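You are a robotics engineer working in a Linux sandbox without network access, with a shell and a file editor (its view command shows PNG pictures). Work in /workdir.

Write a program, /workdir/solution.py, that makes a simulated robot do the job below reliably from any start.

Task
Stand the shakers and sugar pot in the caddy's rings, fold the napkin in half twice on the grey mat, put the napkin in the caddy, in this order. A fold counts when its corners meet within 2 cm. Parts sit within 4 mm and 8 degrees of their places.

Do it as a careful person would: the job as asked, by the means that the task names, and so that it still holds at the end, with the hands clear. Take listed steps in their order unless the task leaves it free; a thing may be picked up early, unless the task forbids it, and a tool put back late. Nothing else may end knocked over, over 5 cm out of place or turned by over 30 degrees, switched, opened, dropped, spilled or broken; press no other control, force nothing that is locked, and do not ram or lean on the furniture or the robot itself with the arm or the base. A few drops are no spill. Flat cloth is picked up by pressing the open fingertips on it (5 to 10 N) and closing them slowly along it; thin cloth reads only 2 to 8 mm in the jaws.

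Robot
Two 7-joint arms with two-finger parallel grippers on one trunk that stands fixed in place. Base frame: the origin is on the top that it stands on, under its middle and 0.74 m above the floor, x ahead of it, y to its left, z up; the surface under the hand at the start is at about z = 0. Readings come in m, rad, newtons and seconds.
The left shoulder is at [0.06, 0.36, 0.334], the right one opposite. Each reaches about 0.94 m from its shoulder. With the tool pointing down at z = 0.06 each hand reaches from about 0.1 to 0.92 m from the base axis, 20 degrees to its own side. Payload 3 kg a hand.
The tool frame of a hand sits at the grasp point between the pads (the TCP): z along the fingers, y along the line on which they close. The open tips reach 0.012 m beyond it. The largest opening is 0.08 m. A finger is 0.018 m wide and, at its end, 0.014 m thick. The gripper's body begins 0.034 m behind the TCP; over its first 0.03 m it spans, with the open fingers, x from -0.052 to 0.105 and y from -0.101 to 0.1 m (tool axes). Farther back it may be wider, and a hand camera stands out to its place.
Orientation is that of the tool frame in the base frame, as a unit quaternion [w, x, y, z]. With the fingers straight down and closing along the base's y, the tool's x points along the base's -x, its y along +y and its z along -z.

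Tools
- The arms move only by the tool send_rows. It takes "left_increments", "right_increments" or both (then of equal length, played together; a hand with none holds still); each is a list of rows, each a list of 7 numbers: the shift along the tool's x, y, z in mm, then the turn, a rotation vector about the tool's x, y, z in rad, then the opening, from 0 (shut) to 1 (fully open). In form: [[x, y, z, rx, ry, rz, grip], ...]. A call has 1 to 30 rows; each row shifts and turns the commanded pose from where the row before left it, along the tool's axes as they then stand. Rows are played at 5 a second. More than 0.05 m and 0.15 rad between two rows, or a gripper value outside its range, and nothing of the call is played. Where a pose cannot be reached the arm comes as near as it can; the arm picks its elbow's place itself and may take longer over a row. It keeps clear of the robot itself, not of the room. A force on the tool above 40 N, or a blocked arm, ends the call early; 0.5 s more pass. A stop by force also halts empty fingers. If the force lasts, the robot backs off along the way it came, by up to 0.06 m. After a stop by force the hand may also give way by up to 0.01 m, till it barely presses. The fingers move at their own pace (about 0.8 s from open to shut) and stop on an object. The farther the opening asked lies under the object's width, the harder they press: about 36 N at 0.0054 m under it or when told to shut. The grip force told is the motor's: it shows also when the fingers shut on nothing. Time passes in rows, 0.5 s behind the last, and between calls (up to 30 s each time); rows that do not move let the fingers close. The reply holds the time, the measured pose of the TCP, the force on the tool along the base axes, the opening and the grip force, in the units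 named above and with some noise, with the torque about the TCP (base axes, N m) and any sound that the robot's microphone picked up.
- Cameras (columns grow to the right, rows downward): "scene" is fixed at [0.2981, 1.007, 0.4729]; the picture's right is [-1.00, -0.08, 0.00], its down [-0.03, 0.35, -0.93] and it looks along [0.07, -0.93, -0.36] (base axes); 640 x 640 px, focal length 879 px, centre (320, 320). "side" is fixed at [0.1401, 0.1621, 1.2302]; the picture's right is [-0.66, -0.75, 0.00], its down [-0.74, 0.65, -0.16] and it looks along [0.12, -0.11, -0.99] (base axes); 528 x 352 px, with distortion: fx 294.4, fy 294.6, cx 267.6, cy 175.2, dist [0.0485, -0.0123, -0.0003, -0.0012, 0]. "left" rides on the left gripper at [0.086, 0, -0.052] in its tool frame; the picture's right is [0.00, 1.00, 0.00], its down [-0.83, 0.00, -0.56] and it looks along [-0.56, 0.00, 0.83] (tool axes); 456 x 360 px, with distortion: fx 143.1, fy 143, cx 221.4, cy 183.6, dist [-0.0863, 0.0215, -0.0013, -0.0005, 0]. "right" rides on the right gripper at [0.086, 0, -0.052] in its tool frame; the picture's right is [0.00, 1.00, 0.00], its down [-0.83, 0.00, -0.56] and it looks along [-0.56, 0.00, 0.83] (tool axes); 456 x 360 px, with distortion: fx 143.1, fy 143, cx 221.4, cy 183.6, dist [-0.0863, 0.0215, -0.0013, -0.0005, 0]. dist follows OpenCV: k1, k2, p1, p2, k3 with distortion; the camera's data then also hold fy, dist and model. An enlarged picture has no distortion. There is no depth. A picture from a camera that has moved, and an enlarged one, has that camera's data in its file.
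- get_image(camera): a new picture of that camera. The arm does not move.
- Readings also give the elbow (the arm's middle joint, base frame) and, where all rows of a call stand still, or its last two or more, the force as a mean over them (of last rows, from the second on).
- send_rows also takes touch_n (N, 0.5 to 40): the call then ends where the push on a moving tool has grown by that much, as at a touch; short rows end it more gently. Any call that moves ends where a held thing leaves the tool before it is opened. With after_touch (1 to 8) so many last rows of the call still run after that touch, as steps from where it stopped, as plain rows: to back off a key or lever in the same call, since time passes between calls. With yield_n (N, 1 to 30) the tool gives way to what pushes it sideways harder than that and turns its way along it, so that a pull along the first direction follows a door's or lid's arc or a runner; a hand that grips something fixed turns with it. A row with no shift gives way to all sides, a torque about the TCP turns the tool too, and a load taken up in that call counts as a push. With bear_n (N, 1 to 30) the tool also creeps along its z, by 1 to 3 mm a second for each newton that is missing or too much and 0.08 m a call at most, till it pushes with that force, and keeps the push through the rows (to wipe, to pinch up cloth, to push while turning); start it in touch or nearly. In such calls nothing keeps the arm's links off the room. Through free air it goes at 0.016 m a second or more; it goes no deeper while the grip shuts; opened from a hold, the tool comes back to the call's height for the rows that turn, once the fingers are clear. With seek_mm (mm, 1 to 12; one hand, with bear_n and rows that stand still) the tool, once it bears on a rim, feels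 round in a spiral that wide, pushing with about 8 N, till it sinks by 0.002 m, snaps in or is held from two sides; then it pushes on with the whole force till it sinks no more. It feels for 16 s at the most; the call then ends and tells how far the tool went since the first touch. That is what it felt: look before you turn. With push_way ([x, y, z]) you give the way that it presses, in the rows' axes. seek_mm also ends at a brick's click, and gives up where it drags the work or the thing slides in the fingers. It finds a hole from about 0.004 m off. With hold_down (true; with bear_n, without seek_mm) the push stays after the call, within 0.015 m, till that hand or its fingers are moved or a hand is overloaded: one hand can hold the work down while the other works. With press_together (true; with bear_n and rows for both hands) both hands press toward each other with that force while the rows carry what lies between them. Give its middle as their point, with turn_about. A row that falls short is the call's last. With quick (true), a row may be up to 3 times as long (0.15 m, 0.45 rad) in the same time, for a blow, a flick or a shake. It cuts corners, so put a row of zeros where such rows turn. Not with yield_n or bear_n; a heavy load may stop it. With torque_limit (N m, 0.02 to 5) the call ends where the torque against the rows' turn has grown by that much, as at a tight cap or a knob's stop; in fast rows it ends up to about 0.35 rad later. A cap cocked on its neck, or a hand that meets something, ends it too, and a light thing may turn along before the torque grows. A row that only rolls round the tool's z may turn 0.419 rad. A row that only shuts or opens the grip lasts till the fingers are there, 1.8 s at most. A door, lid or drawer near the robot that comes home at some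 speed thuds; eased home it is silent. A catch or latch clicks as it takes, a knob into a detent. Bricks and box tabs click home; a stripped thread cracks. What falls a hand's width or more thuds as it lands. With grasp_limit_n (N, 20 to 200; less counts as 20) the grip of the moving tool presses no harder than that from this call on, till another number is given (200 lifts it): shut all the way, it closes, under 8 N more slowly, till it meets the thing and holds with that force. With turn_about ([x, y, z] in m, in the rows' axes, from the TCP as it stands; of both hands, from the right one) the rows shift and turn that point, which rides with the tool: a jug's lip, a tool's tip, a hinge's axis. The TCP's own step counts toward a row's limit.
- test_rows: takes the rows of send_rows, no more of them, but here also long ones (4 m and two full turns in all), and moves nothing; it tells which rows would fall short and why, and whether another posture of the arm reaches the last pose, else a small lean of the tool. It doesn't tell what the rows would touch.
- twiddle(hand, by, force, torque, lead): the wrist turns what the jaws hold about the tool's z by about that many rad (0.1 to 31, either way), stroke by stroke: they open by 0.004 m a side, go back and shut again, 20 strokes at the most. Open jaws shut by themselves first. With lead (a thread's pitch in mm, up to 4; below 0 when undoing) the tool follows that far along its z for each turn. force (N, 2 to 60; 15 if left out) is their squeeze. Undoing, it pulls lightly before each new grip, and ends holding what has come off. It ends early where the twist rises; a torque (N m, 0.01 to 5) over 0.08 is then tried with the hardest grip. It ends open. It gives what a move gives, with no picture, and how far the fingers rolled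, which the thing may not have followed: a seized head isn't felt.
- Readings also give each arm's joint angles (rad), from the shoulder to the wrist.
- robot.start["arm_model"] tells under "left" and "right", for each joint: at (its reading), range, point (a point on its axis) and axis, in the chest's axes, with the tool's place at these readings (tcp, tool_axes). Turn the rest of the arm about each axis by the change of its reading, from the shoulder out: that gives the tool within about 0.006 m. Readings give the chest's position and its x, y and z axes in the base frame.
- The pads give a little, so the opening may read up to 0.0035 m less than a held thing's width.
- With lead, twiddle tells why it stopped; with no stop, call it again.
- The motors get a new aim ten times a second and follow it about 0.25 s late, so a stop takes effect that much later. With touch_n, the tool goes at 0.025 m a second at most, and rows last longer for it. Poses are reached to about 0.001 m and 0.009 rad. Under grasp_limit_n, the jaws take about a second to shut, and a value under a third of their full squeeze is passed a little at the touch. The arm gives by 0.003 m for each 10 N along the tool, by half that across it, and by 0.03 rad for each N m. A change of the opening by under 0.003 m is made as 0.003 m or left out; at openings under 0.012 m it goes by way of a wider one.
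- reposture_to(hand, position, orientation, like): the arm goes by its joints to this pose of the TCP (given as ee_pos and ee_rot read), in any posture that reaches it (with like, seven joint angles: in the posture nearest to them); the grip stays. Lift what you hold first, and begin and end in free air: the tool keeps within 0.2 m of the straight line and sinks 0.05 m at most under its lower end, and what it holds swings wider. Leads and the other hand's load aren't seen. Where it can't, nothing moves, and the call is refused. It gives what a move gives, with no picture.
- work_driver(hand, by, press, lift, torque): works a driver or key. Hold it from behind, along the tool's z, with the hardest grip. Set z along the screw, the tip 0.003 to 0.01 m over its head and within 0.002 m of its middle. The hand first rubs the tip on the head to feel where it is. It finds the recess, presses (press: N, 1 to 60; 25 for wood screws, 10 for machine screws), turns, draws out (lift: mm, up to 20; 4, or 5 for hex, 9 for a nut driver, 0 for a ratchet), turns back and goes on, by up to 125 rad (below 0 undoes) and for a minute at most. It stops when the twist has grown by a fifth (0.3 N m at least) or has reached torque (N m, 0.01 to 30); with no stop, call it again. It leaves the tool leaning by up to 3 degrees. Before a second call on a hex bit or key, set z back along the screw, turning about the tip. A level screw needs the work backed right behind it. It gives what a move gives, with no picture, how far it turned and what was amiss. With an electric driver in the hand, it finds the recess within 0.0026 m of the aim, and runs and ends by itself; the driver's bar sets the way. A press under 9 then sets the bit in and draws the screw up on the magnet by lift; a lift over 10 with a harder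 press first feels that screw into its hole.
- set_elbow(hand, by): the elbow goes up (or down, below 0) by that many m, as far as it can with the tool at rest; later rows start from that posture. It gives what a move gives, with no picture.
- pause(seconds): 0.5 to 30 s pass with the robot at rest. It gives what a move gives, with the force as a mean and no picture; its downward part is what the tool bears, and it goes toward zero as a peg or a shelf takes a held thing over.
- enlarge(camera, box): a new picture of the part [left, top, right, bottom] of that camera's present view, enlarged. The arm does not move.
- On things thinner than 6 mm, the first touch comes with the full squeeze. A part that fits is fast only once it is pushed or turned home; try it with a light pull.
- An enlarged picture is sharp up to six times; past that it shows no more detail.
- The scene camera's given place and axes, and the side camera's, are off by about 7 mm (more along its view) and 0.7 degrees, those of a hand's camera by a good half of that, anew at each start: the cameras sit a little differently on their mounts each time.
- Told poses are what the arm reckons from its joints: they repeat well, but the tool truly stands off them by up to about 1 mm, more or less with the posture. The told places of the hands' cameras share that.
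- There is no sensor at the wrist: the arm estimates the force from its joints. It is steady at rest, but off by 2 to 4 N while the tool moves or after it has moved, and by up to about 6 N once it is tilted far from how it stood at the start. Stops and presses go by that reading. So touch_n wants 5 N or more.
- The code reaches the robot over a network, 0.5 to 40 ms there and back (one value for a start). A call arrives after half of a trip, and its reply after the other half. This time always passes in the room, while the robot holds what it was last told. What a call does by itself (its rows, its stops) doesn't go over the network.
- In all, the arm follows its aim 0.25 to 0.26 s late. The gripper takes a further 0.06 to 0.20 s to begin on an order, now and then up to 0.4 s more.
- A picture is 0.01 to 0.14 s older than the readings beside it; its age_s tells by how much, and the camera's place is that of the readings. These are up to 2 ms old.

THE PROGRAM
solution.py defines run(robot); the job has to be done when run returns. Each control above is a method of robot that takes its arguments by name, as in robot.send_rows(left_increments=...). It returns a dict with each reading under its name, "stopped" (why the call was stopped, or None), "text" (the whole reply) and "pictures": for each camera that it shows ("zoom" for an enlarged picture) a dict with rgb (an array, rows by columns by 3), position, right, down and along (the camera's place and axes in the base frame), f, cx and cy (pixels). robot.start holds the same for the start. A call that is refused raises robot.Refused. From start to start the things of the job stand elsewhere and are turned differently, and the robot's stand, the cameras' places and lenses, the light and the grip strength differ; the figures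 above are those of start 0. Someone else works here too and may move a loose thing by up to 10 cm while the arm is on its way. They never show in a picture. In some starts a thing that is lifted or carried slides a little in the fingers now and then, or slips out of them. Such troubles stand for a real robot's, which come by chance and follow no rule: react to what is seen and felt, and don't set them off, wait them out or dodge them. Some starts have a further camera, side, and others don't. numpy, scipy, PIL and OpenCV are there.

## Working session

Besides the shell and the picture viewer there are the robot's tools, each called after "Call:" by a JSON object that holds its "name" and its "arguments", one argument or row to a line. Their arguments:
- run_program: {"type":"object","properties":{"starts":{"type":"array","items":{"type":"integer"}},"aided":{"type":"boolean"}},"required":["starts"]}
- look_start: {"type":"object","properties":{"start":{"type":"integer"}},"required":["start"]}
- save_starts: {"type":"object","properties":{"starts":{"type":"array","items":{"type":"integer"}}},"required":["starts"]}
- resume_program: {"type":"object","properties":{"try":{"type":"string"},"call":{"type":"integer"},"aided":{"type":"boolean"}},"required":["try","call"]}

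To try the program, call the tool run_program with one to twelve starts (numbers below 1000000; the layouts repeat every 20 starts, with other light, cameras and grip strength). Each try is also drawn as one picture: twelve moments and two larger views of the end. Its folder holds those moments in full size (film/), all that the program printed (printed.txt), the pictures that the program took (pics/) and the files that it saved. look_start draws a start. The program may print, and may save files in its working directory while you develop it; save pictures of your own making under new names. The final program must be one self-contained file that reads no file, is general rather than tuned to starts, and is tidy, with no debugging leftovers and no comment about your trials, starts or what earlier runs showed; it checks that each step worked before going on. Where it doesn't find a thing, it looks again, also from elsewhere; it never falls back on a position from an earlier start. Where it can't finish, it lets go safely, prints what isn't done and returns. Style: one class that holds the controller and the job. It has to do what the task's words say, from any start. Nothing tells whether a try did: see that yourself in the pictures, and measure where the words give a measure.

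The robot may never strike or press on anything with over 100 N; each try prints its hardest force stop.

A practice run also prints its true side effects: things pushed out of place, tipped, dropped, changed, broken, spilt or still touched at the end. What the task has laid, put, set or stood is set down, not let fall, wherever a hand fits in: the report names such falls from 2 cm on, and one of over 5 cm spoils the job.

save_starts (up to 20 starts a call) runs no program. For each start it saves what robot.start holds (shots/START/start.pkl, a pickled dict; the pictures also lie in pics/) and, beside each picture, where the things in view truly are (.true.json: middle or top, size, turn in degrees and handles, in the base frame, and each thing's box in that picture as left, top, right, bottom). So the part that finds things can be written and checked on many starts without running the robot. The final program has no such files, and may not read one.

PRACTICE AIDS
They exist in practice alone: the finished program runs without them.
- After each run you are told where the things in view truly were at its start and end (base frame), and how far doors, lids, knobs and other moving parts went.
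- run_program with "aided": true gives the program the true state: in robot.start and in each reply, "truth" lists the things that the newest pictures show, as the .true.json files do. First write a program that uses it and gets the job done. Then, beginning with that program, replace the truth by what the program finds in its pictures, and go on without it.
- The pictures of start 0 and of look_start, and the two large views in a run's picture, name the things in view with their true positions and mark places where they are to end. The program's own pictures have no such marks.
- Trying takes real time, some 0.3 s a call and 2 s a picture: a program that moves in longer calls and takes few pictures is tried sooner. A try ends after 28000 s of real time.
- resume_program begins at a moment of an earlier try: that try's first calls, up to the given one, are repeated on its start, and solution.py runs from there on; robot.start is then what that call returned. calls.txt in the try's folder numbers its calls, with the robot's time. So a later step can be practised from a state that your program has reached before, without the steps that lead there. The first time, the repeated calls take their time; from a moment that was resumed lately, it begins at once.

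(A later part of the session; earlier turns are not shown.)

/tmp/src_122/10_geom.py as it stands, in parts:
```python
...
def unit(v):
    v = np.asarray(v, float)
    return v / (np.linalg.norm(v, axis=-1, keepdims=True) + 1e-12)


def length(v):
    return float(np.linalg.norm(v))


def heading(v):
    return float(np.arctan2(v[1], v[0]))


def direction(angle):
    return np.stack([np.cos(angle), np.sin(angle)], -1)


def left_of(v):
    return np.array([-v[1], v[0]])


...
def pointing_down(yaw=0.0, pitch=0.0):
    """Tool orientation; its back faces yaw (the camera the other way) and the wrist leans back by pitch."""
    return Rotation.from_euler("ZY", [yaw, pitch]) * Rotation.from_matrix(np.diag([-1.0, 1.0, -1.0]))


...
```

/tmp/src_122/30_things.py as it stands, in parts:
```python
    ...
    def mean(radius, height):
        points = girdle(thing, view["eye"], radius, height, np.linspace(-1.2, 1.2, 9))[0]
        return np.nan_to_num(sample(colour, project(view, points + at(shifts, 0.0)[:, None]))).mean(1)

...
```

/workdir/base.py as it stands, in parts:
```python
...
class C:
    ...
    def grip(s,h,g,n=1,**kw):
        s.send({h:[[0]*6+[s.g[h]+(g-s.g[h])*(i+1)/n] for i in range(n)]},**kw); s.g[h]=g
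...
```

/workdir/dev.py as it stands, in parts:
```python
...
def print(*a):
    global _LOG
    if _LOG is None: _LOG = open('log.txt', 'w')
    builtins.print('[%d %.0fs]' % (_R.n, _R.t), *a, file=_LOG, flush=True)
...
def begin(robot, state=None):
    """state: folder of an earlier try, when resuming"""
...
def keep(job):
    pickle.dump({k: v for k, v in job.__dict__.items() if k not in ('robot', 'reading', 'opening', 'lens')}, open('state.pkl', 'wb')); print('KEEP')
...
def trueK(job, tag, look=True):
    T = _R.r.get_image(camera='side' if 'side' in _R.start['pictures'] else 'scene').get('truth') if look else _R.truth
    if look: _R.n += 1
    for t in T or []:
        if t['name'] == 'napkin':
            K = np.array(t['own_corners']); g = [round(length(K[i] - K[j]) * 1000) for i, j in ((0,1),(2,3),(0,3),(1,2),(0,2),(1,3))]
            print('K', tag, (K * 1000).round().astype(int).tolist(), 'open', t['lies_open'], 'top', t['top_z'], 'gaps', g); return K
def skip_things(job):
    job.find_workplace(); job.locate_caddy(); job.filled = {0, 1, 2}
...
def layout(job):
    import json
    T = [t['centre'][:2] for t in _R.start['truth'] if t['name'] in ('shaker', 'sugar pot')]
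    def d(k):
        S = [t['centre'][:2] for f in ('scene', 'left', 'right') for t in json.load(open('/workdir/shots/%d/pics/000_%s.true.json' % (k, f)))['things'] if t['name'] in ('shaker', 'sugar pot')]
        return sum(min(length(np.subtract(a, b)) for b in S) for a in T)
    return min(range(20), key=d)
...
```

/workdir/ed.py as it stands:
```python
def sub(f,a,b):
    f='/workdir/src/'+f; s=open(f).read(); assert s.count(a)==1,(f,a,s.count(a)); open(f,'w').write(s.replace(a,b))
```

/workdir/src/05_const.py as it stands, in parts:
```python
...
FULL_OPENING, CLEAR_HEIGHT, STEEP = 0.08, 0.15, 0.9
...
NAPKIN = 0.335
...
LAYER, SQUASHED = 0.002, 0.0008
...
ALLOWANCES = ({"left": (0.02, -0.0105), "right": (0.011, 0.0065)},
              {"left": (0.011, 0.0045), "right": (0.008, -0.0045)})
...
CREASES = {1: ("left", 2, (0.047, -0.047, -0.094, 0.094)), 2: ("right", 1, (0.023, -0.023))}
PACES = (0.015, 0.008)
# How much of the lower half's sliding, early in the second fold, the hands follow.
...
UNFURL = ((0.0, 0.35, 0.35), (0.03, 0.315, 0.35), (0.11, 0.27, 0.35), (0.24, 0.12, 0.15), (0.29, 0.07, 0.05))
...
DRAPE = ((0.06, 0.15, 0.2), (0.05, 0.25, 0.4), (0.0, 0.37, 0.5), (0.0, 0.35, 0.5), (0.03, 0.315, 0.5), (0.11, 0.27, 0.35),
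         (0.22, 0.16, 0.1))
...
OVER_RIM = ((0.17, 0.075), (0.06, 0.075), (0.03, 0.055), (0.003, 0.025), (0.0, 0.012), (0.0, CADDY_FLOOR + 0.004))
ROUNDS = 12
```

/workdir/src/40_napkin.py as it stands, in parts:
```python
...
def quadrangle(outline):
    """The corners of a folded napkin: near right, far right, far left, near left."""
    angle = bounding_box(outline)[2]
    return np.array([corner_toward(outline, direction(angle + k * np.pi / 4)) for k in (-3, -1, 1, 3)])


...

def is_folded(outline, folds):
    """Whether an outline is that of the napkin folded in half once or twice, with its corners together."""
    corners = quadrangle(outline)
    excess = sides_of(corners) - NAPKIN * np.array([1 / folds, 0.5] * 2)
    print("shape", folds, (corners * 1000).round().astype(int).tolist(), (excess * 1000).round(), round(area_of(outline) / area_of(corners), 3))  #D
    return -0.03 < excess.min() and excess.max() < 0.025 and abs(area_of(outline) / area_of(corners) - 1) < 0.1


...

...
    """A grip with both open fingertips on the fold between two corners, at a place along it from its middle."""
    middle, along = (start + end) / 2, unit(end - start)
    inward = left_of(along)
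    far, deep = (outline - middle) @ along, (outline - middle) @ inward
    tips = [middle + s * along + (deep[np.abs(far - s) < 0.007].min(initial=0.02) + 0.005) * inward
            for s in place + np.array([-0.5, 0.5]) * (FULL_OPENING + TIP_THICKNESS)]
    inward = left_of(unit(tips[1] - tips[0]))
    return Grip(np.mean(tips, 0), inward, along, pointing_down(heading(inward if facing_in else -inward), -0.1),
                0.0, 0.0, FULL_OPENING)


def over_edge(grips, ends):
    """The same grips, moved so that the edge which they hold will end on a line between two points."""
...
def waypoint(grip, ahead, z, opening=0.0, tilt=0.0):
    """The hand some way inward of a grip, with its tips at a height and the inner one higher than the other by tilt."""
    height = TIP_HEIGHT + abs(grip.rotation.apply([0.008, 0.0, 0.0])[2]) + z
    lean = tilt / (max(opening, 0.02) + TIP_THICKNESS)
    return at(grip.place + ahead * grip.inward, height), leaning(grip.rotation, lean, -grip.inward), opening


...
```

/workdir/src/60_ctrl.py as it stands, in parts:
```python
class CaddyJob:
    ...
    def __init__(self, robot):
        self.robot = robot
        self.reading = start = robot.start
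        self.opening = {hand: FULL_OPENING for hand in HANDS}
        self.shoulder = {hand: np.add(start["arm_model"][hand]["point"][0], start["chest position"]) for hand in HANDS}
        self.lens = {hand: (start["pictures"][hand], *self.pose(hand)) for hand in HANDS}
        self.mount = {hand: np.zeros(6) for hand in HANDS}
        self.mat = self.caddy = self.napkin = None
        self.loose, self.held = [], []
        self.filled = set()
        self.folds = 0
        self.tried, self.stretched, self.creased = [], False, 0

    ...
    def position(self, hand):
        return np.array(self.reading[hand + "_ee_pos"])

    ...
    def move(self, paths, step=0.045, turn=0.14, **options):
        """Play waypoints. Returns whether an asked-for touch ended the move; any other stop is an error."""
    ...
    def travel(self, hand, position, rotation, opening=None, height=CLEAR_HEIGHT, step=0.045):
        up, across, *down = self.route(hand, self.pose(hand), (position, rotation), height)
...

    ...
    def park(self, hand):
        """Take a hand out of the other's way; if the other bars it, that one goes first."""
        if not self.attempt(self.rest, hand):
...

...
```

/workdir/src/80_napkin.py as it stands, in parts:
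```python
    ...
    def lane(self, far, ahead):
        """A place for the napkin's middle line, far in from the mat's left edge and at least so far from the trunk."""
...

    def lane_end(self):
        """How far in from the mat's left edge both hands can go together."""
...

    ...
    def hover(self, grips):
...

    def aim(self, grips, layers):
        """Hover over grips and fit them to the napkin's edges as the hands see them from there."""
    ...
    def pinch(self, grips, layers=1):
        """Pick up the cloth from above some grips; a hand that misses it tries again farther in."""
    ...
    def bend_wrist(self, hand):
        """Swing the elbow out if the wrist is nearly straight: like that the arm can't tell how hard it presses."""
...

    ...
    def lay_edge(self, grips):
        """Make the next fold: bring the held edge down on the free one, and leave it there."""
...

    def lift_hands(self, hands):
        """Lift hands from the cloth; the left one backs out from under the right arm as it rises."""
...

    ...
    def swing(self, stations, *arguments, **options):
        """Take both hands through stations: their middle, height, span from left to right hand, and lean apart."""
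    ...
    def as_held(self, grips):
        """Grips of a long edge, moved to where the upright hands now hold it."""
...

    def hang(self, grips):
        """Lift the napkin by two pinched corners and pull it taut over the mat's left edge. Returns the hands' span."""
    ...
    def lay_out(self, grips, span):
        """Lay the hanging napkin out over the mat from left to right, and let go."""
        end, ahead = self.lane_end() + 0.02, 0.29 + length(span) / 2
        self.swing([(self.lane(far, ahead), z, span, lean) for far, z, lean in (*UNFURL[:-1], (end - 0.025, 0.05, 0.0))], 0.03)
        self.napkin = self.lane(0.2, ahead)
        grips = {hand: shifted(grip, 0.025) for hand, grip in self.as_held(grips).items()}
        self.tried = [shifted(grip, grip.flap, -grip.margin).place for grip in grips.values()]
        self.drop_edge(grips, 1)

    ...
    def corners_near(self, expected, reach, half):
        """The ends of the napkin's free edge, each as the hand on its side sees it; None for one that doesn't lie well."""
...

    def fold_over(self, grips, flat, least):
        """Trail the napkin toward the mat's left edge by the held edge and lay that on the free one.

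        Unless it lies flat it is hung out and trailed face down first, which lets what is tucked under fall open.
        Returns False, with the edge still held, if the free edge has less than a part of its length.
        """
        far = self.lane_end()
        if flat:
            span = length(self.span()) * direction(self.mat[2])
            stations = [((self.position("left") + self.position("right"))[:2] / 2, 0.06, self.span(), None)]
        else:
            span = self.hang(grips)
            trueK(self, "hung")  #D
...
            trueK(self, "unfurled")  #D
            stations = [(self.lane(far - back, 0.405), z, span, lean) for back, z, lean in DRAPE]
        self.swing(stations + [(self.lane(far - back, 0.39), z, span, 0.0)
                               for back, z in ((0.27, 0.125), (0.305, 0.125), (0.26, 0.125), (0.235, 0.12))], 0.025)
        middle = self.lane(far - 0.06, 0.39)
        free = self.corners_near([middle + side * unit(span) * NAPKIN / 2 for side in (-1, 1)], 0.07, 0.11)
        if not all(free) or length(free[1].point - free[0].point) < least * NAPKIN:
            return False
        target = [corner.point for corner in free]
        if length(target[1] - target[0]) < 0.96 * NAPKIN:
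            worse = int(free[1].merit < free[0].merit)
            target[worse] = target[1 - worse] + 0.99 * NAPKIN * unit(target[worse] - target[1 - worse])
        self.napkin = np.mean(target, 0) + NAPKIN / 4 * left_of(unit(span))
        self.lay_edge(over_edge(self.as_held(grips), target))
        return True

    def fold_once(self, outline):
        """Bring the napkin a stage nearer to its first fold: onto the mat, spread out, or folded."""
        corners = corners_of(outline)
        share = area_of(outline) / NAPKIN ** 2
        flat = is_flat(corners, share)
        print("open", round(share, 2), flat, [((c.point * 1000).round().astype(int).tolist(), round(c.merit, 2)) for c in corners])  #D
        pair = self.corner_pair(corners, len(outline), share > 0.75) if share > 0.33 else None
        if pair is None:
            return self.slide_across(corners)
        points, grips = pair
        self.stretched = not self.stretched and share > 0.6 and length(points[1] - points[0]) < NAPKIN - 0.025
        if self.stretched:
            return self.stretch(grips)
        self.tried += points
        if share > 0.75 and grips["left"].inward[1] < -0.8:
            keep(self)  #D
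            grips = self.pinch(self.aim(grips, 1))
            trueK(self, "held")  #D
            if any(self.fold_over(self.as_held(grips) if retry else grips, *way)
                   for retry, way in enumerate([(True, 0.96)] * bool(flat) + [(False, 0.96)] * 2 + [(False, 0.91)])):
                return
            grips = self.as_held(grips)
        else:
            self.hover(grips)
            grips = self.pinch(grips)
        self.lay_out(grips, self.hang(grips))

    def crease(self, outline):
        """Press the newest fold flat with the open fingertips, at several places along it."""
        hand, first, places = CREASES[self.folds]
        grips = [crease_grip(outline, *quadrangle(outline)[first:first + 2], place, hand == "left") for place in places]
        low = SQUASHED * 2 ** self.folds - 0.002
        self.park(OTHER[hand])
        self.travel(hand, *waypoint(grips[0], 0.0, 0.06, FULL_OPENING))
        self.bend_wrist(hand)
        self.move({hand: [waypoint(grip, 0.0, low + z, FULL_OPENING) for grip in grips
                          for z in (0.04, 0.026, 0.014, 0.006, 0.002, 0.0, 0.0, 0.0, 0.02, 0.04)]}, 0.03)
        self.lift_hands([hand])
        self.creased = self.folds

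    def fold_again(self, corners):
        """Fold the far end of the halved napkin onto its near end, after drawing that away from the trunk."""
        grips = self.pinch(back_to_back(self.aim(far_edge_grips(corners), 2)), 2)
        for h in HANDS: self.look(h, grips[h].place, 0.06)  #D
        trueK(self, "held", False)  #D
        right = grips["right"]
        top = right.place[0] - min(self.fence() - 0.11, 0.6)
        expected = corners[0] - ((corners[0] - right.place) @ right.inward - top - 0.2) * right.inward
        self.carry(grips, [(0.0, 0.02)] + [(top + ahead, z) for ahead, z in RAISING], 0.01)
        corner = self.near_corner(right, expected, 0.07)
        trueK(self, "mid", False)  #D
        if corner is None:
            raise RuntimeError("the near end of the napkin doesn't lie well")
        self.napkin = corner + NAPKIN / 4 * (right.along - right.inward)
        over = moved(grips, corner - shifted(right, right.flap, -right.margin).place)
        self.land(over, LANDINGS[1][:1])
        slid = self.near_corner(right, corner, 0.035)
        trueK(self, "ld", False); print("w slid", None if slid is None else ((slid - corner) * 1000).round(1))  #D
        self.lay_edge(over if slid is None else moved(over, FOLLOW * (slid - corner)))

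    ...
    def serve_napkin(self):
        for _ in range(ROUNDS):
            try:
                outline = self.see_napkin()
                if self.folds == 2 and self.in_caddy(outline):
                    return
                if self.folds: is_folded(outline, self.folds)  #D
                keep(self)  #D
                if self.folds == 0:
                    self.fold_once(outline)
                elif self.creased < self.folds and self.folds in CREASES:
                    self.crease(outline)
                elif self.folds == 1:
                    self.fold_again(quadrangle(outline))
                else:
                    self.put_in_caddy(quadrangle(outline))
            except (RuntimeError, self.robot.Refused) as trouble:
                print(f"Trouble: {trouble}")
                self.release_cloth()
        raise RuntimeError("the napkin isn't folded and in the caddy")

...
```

View /workdir/v/m.png

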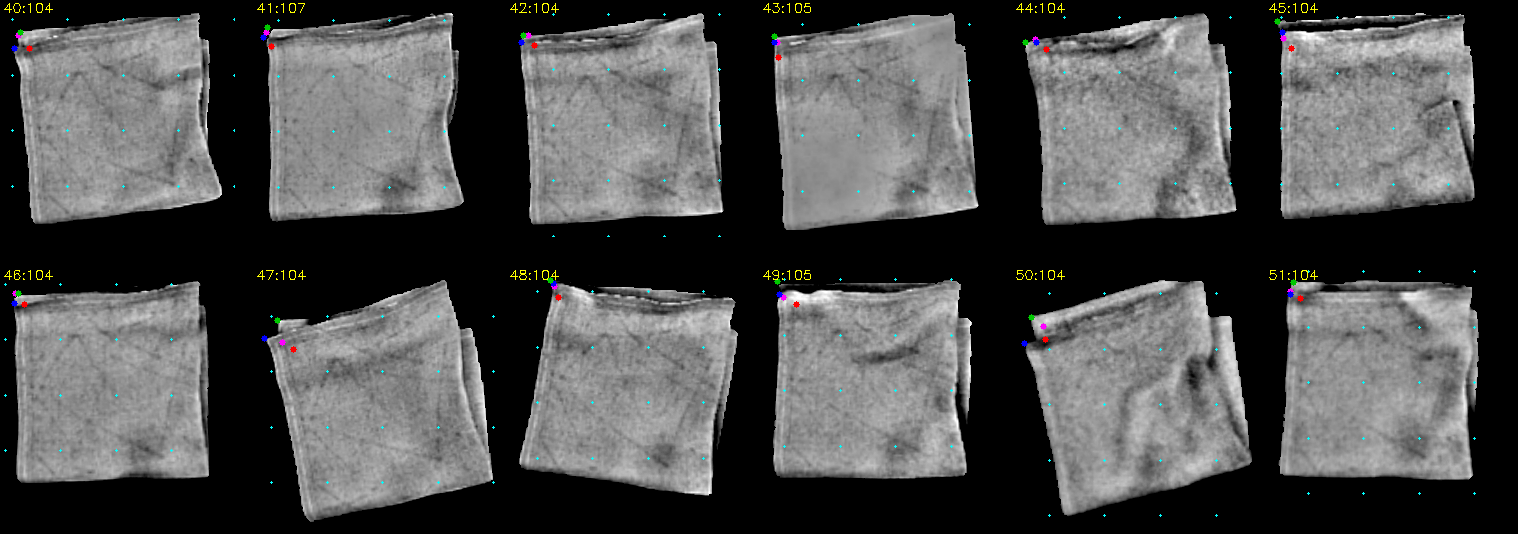

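```bash
cd /workdir && python3 - <<'EOF'
from ed import sub
sub('05_const.py','''{"left": (0.011, 0.0045), "right": (0.008, -0.0045)})''','''{"left": (0.004, 0.0035), "right": (0.004, -0.0035)})''')
sub('05_const.py','''# For each fold: the hand that presses it flat, the corner where the fold starts, and the places along it.
CREASES = {1: ("left", 2, (0.047, -0.047, -0.094, 0.094)), 2: ("right", 1, (0.023, -0.023))}
''','''# Where, from its middle, the open fingers press the first fold flat.
CREASING = (0.047, -0.047, -0.094, 0.094)
''')
sub('05_const.py','ROUNDS = 12','ROUNDS, TURNS = 16, 4\nFORCE = False  #D')
sub('40_napkin.py','''def crease_grip(outline, start, end, place, facing_in):
    """A grip with both open fingertips on the fold between two corners, at a place along it from its middle."""
    middle, along''','''def crease_grip(outline, place):
    """A grip with both open fingertips on the halved napkin's fold, at a place along it from its middle."""
    start, end = quadrangle(outline)[2:]
    middle, along''')
sub('40_napkin.py','''pointing_down(heading(inward if facing_in else -inward), -0.1),
                0.0, 0.0, FULL_OPENING)''','''pointing_down(heading(inward), -0.1), 0.0, 0.0, FULL_OPENING)''')
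sub('40_napkin.py','''def is_folded(''','''def is_askew(outline):
    """Whether the open napkin is out of square in the sense that adds to the offset which two folds give its layers."""
    near_right, far_right, far_left, near_left = quadrangle(outline)
    return length(far_left - near_right) > length(far_right - near_left) + 0.008


def is_folded(''')
s=open('src/80_napkin.py').read()
a=s.index('    def crease(self, outline):'); b=s.index('    def fold_again')
s=s[:a]+'''    def crease(self, outline):
        """Press the first fold flat, so that it stays where it is when the napkin is folded again and carried."""
        grips = [crease_grip(outline, place) for place in CREASING]
        self.park("right")
        self.travel("left", *waypoint(grips[0], 0.0, 0.06, FULL_OPENING))
        self.bend_wrist("left")
        self.move({"left": [waypoint(grip, 0.0, 2 * SQUASHED - 0.002 + z, FULL_OPENING) for grip in grips
                            for z in (0.04, 0.026, 0.014, 0.006, 0.002, 0.0, 0.0, 0.0, 0.02, 0.04)]}, 0.03)
        self.lift_hands(["left"])
        self.creased = True

'''+s[b:]
s=s.replace("elif self.creased < self.folds and self.folds in CREASES:","elif not self.creased:")
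a=s.index('        if share > 0.75 and grips["left"].inward[1] < -0.8:'); b=s.index('    def crease')
s=s[:a]+'''        ready = not 0 < self.turns < TURNS or (flat and not is_askew(outline))
        if FORCE and not self.turns: ready = False  #D
        print("ready", ready, self.turns, flat, is_askew(outline))  #D
        if share > 0.75 and grips["left"].inward[1] < -0.8:
            keep(self)  #D
            grips = self.pinch(self.aim(grips, 1))
            trueK(self, "held")  #D
            for hanging in (not flat, True) if ready else ():
                if self.fold_over(grips, hanging):
                    return
                grips = self.as_held(grips)
        else:
            self.hover(grips)
            grips = self.pinch(grips)
        self.lay_out(grips, self.hang(grips))

'''+s[b:]
a=s.index('    def fold_over('); b=s.index('    def fold_once')
s=s[:a]+'''    def fold_over(self, grips, hanging):
        """Trail the napkin toward the mat's left edge by the held edge and lay that on the free one.

        With hanging, it is first hung out and trailed face down, which lets what is tucked under fall open.
        Returns False, with the edge still held, if either edge is too short to be lying straight.
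        """
        far, least = self.lane_end(), NAPKIN * (0.96 if self.turns < TURNS else 0.85)
        if hanging:
            span = self.hang(grips)
            trueK(self, "hung")  #D
            if length(span) + sum(grip.margin for grip in grips.values()) < least:
                return False
            self.swing([(self.lane(min(inward, far), 0.415), z, span, lean) for inward, z, lean in UNFURL], 0.03)
            trueK(self, "unfurled")  #D
            stations = [(self.lane(far - back, 0.405), z, span, lean) for back, z, lean in DRAPE]
        else:
            span = length(self.span()) * direction(self.mat[2])
            stations = [((self.position("left") + self.position("right"))[:2] / 2, 0.06, self.span(), None)]
        self.swing(stations + [(self.lane(far - back, 0.39), z, span, 0.0)
                               for back, z in ((0.27, 0.125), (0.305, 0.125), (0.26, 0.125), (0.235, 0.12))], 0.025)
        middle = self.lane(far - 0.06, 0.39)
        free = self.corners_near([middle + side * unit(span) * NAPKIN / 2 for side in (-1, 1)], 0.07, 0.11)
        if not all(free) or length(free[1].point - free[0].point) < least:
            return False
        ends = [corner.point for corner in free]
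        self.napkin = np.mean(ends, 0) + NAPKIN / 4 * left_of(unit(span))
        self.lay_edge(over_edge(self.as_held(grips), ends))
        return True

'''+s[b:]
s=s.replace('''        self.napkin = self.lane(0.2, ahead)
''','''        self.napkin, self.turns = self.lane(0.2, ahead), self.turns + 1
''')
s=s.replace('"""Lay the hanging napkin out over the mat from left to right, and let go."""','"""Lay the hanging napkin out over the mat from left to right, which turns it over, and let go."""')
open('src/80_napkin.py','w').write(s)
sub('60_ctrl.py','''        self.folds = 0
        self.tried, self.stretched, self.creased = [], False, 0''','''        self.folds = self.turns = 0
        self.tried, self.stretched, self.creased = [], False, False''')
EOF
cat > e.py <<'EOF'
@guarded
def run(robot):
    global FORCE
    job = begin(robot); FORCE = V = layout(job) % 2; print('VAR', V)
    skip_things(job); job.serve_napkin()
EOF
sh mk.sh; grep -h "w span" runs/14[13]*/log.txt | cut -d'[' -f3 | cut -d' ' -f1 | sort | tr '\n' ' '
```

```text
     0.257 0.2583 0.2591 0.2591 0.2607 0.2609 0.2621 0.2625 0.2625 0.2634 0.2635 0.2636 0.2638 0.2644 0.2645 0.2649 0.2652 0.2654 0.2674 
```

```bash
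cd /workdir && cat e.py && wc -l src/*.py && cat mk.sh mkfinal.sh && grep -n "#D" src/*.py | cut -c1-170
```

```text
@guarded
def run(robot):
    global FORCE
    job = begin(robot); FORCE = V = layout(job) % 2; print('VAR', V)
    skip_things(job); job.serve_napkin()
   12 src/00_head.py
   69 src/05_const.py
   70 src/10_geom.py
  126 src/20_pics.py
  183 src/30_things.py
  192 src/40_napkin.py
   43 src/45_hand.py
  191 src/60_ctrl.py
  253 src/70_stand.py
  492 src/80_napkin.py
    4 src/90_run.py
 1635 total
cd /workdir; cat src/[0-8]*.py dev.py e.py > solution.py; python3 -c "import ast;ast.parse(open('solution.py').read())"; python3 -m pyflakes solution.py 2>/dev/null | grep -v "imported but\|redefinition" | head
cd /workdir; cat src/[0-9]*.py | grep -v '#D$' > final.py; cp final.py solution.py; python3 -m pyflakes solution.py; wc -l solution.py; awk 'length>120{print FILENAME": "FNR}' solution.py
src/05_const.py:69:FORCE = False  #D
src/30_things.py:175:                print("   cand", kind, (spot * 1000).round(), (thing.place * 1000).round(), thing.yaw, edges, band)  #D
src/40_napkin.py:113:    print("shape", folds, (corners * 1000).round().astype(int).tolist(), (excess * 1000).round(), round(area_of(outline) / area_of(corners), 3))  #D
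src/70_stand.py:137:        print("inspect", seen, edges, band)  #D
src/70_stand.py:167:            print("depth", self.position(hand)[2] - height)  #D
src/70_stand.py:184:        print("caddy", caddy, match)  #D
src/70_stand.py:192:        print("seated", seen.place - thing.place, edges)  #D
src/70_stand.py:205:        print("plan", thing, hand, round(yaw_of(taking), 2), way[0][0][2].round(3), len(way), put)  #D
src/80_napkin.py:35:                    trueK(self, "seen%d" % self.folds, False)  #D
src/80_napkin.py:88:            print("aim", hand, front, side)  #D
src/80_napkin.py:93:        trueK(self, "aimed", False); print("w aim", *[(shifted(g, -g.flap, -g.margin).place * 1000).round() for g in aimed.values()])  #D
src/80_napkin.py:125:        print("press", [(self.position(hand)[2], self.reading[hand + "_ft_force"][2], self.reading[hand + "_joint angles"][5]) for hand in grips])  #
src/80_napkin.py:128:        print("w pinch", [self.width(hand) for hand in grips]); print("tcp", [self.position(h).tolist() for h in HANDS])  #D
src/80_napkin.py:146:        trueK(self, "laid")  #D
src/80_napkin.py:185:        print("w at", *[(shifted(g, g.flap, -g.margin).place * 1000).round() for g in grips.values()])  #D
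src/80_napkin.py:290:        print("w span", self.span(), [self.reading[hand + "_ft_force"] for hand in HANDS])  #D
src/80_napkin.py:311:            print("w free", hand, (place * 1000).round(), [((c.point * 1000).round(), round(c.merit, 2)) for c in corners])  #D
src/80_napkin.py:314:        trueK(self, "mid", False)  #D
src/80_napkin.py:326:            trueK(self, "hung")  #D
src/80_napkin.py:330:            trueK(self, "unfurled")  #D
src/80_napkin.py:351:        print("open", round(share, 2), flat, [((c.point * 1000).round().astype(int).tolist(), round(c.merit, 2)) for c in corners])  #D
src/80_napkin.py:361:        if FORCE and not self.turns: ready = False  #D
src/80_napkin.py:362:        print("ready", ready, self.turns, flat, is_askew(outline))  #D
src/80_napkin.py:364:            keep(self)  #D
src/80_napkin.py:366:            trueK(self, "held")  #D
src/80_napkin.py:390:        for h in HANDS: self.look(h, grips[h].place, 0.06)  #D
src/80_napkin.py:391:        trueK(self, "held", False)  #D
src/80_napkin.py:397:        trueK(self, "mid", False)  #D
src/80_napkin.py:404:        trueK(self, "ld", False); print("w slid", None if slid is None else ((slid - corner) * 1000).round(1))  #D
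src/80_napkin.py:419:        print("aim4", None if outline is None else ((quadrangle(outline) - corners) * 1000).round().tolist())  #D
src/80_napkin.py:423:        self.look("left", grip.place, 0.09)  #D
src/80_napkin.py:424:        trueK(self, "held", False)  #D
src/80_napkin.py:431:        trueK(self, "before")  #D
src/80_napkin.py:432:        self.carry({"left": end}, OVER_RIM[:2], 0.01); trueK(self, "over")  #D
src/80_napkin.py:434:        trueK(self, "laid")  #D
src/80_napkin.py:448:        print("tray", box, reach, area_of(outline) / NAPKIN ** 2)  #D
src/80_napkin.py:468:                if self.folds: is_folded(outline, self.folds)  #D
src/80_napkin.py:469:                keep(self)  #D
```

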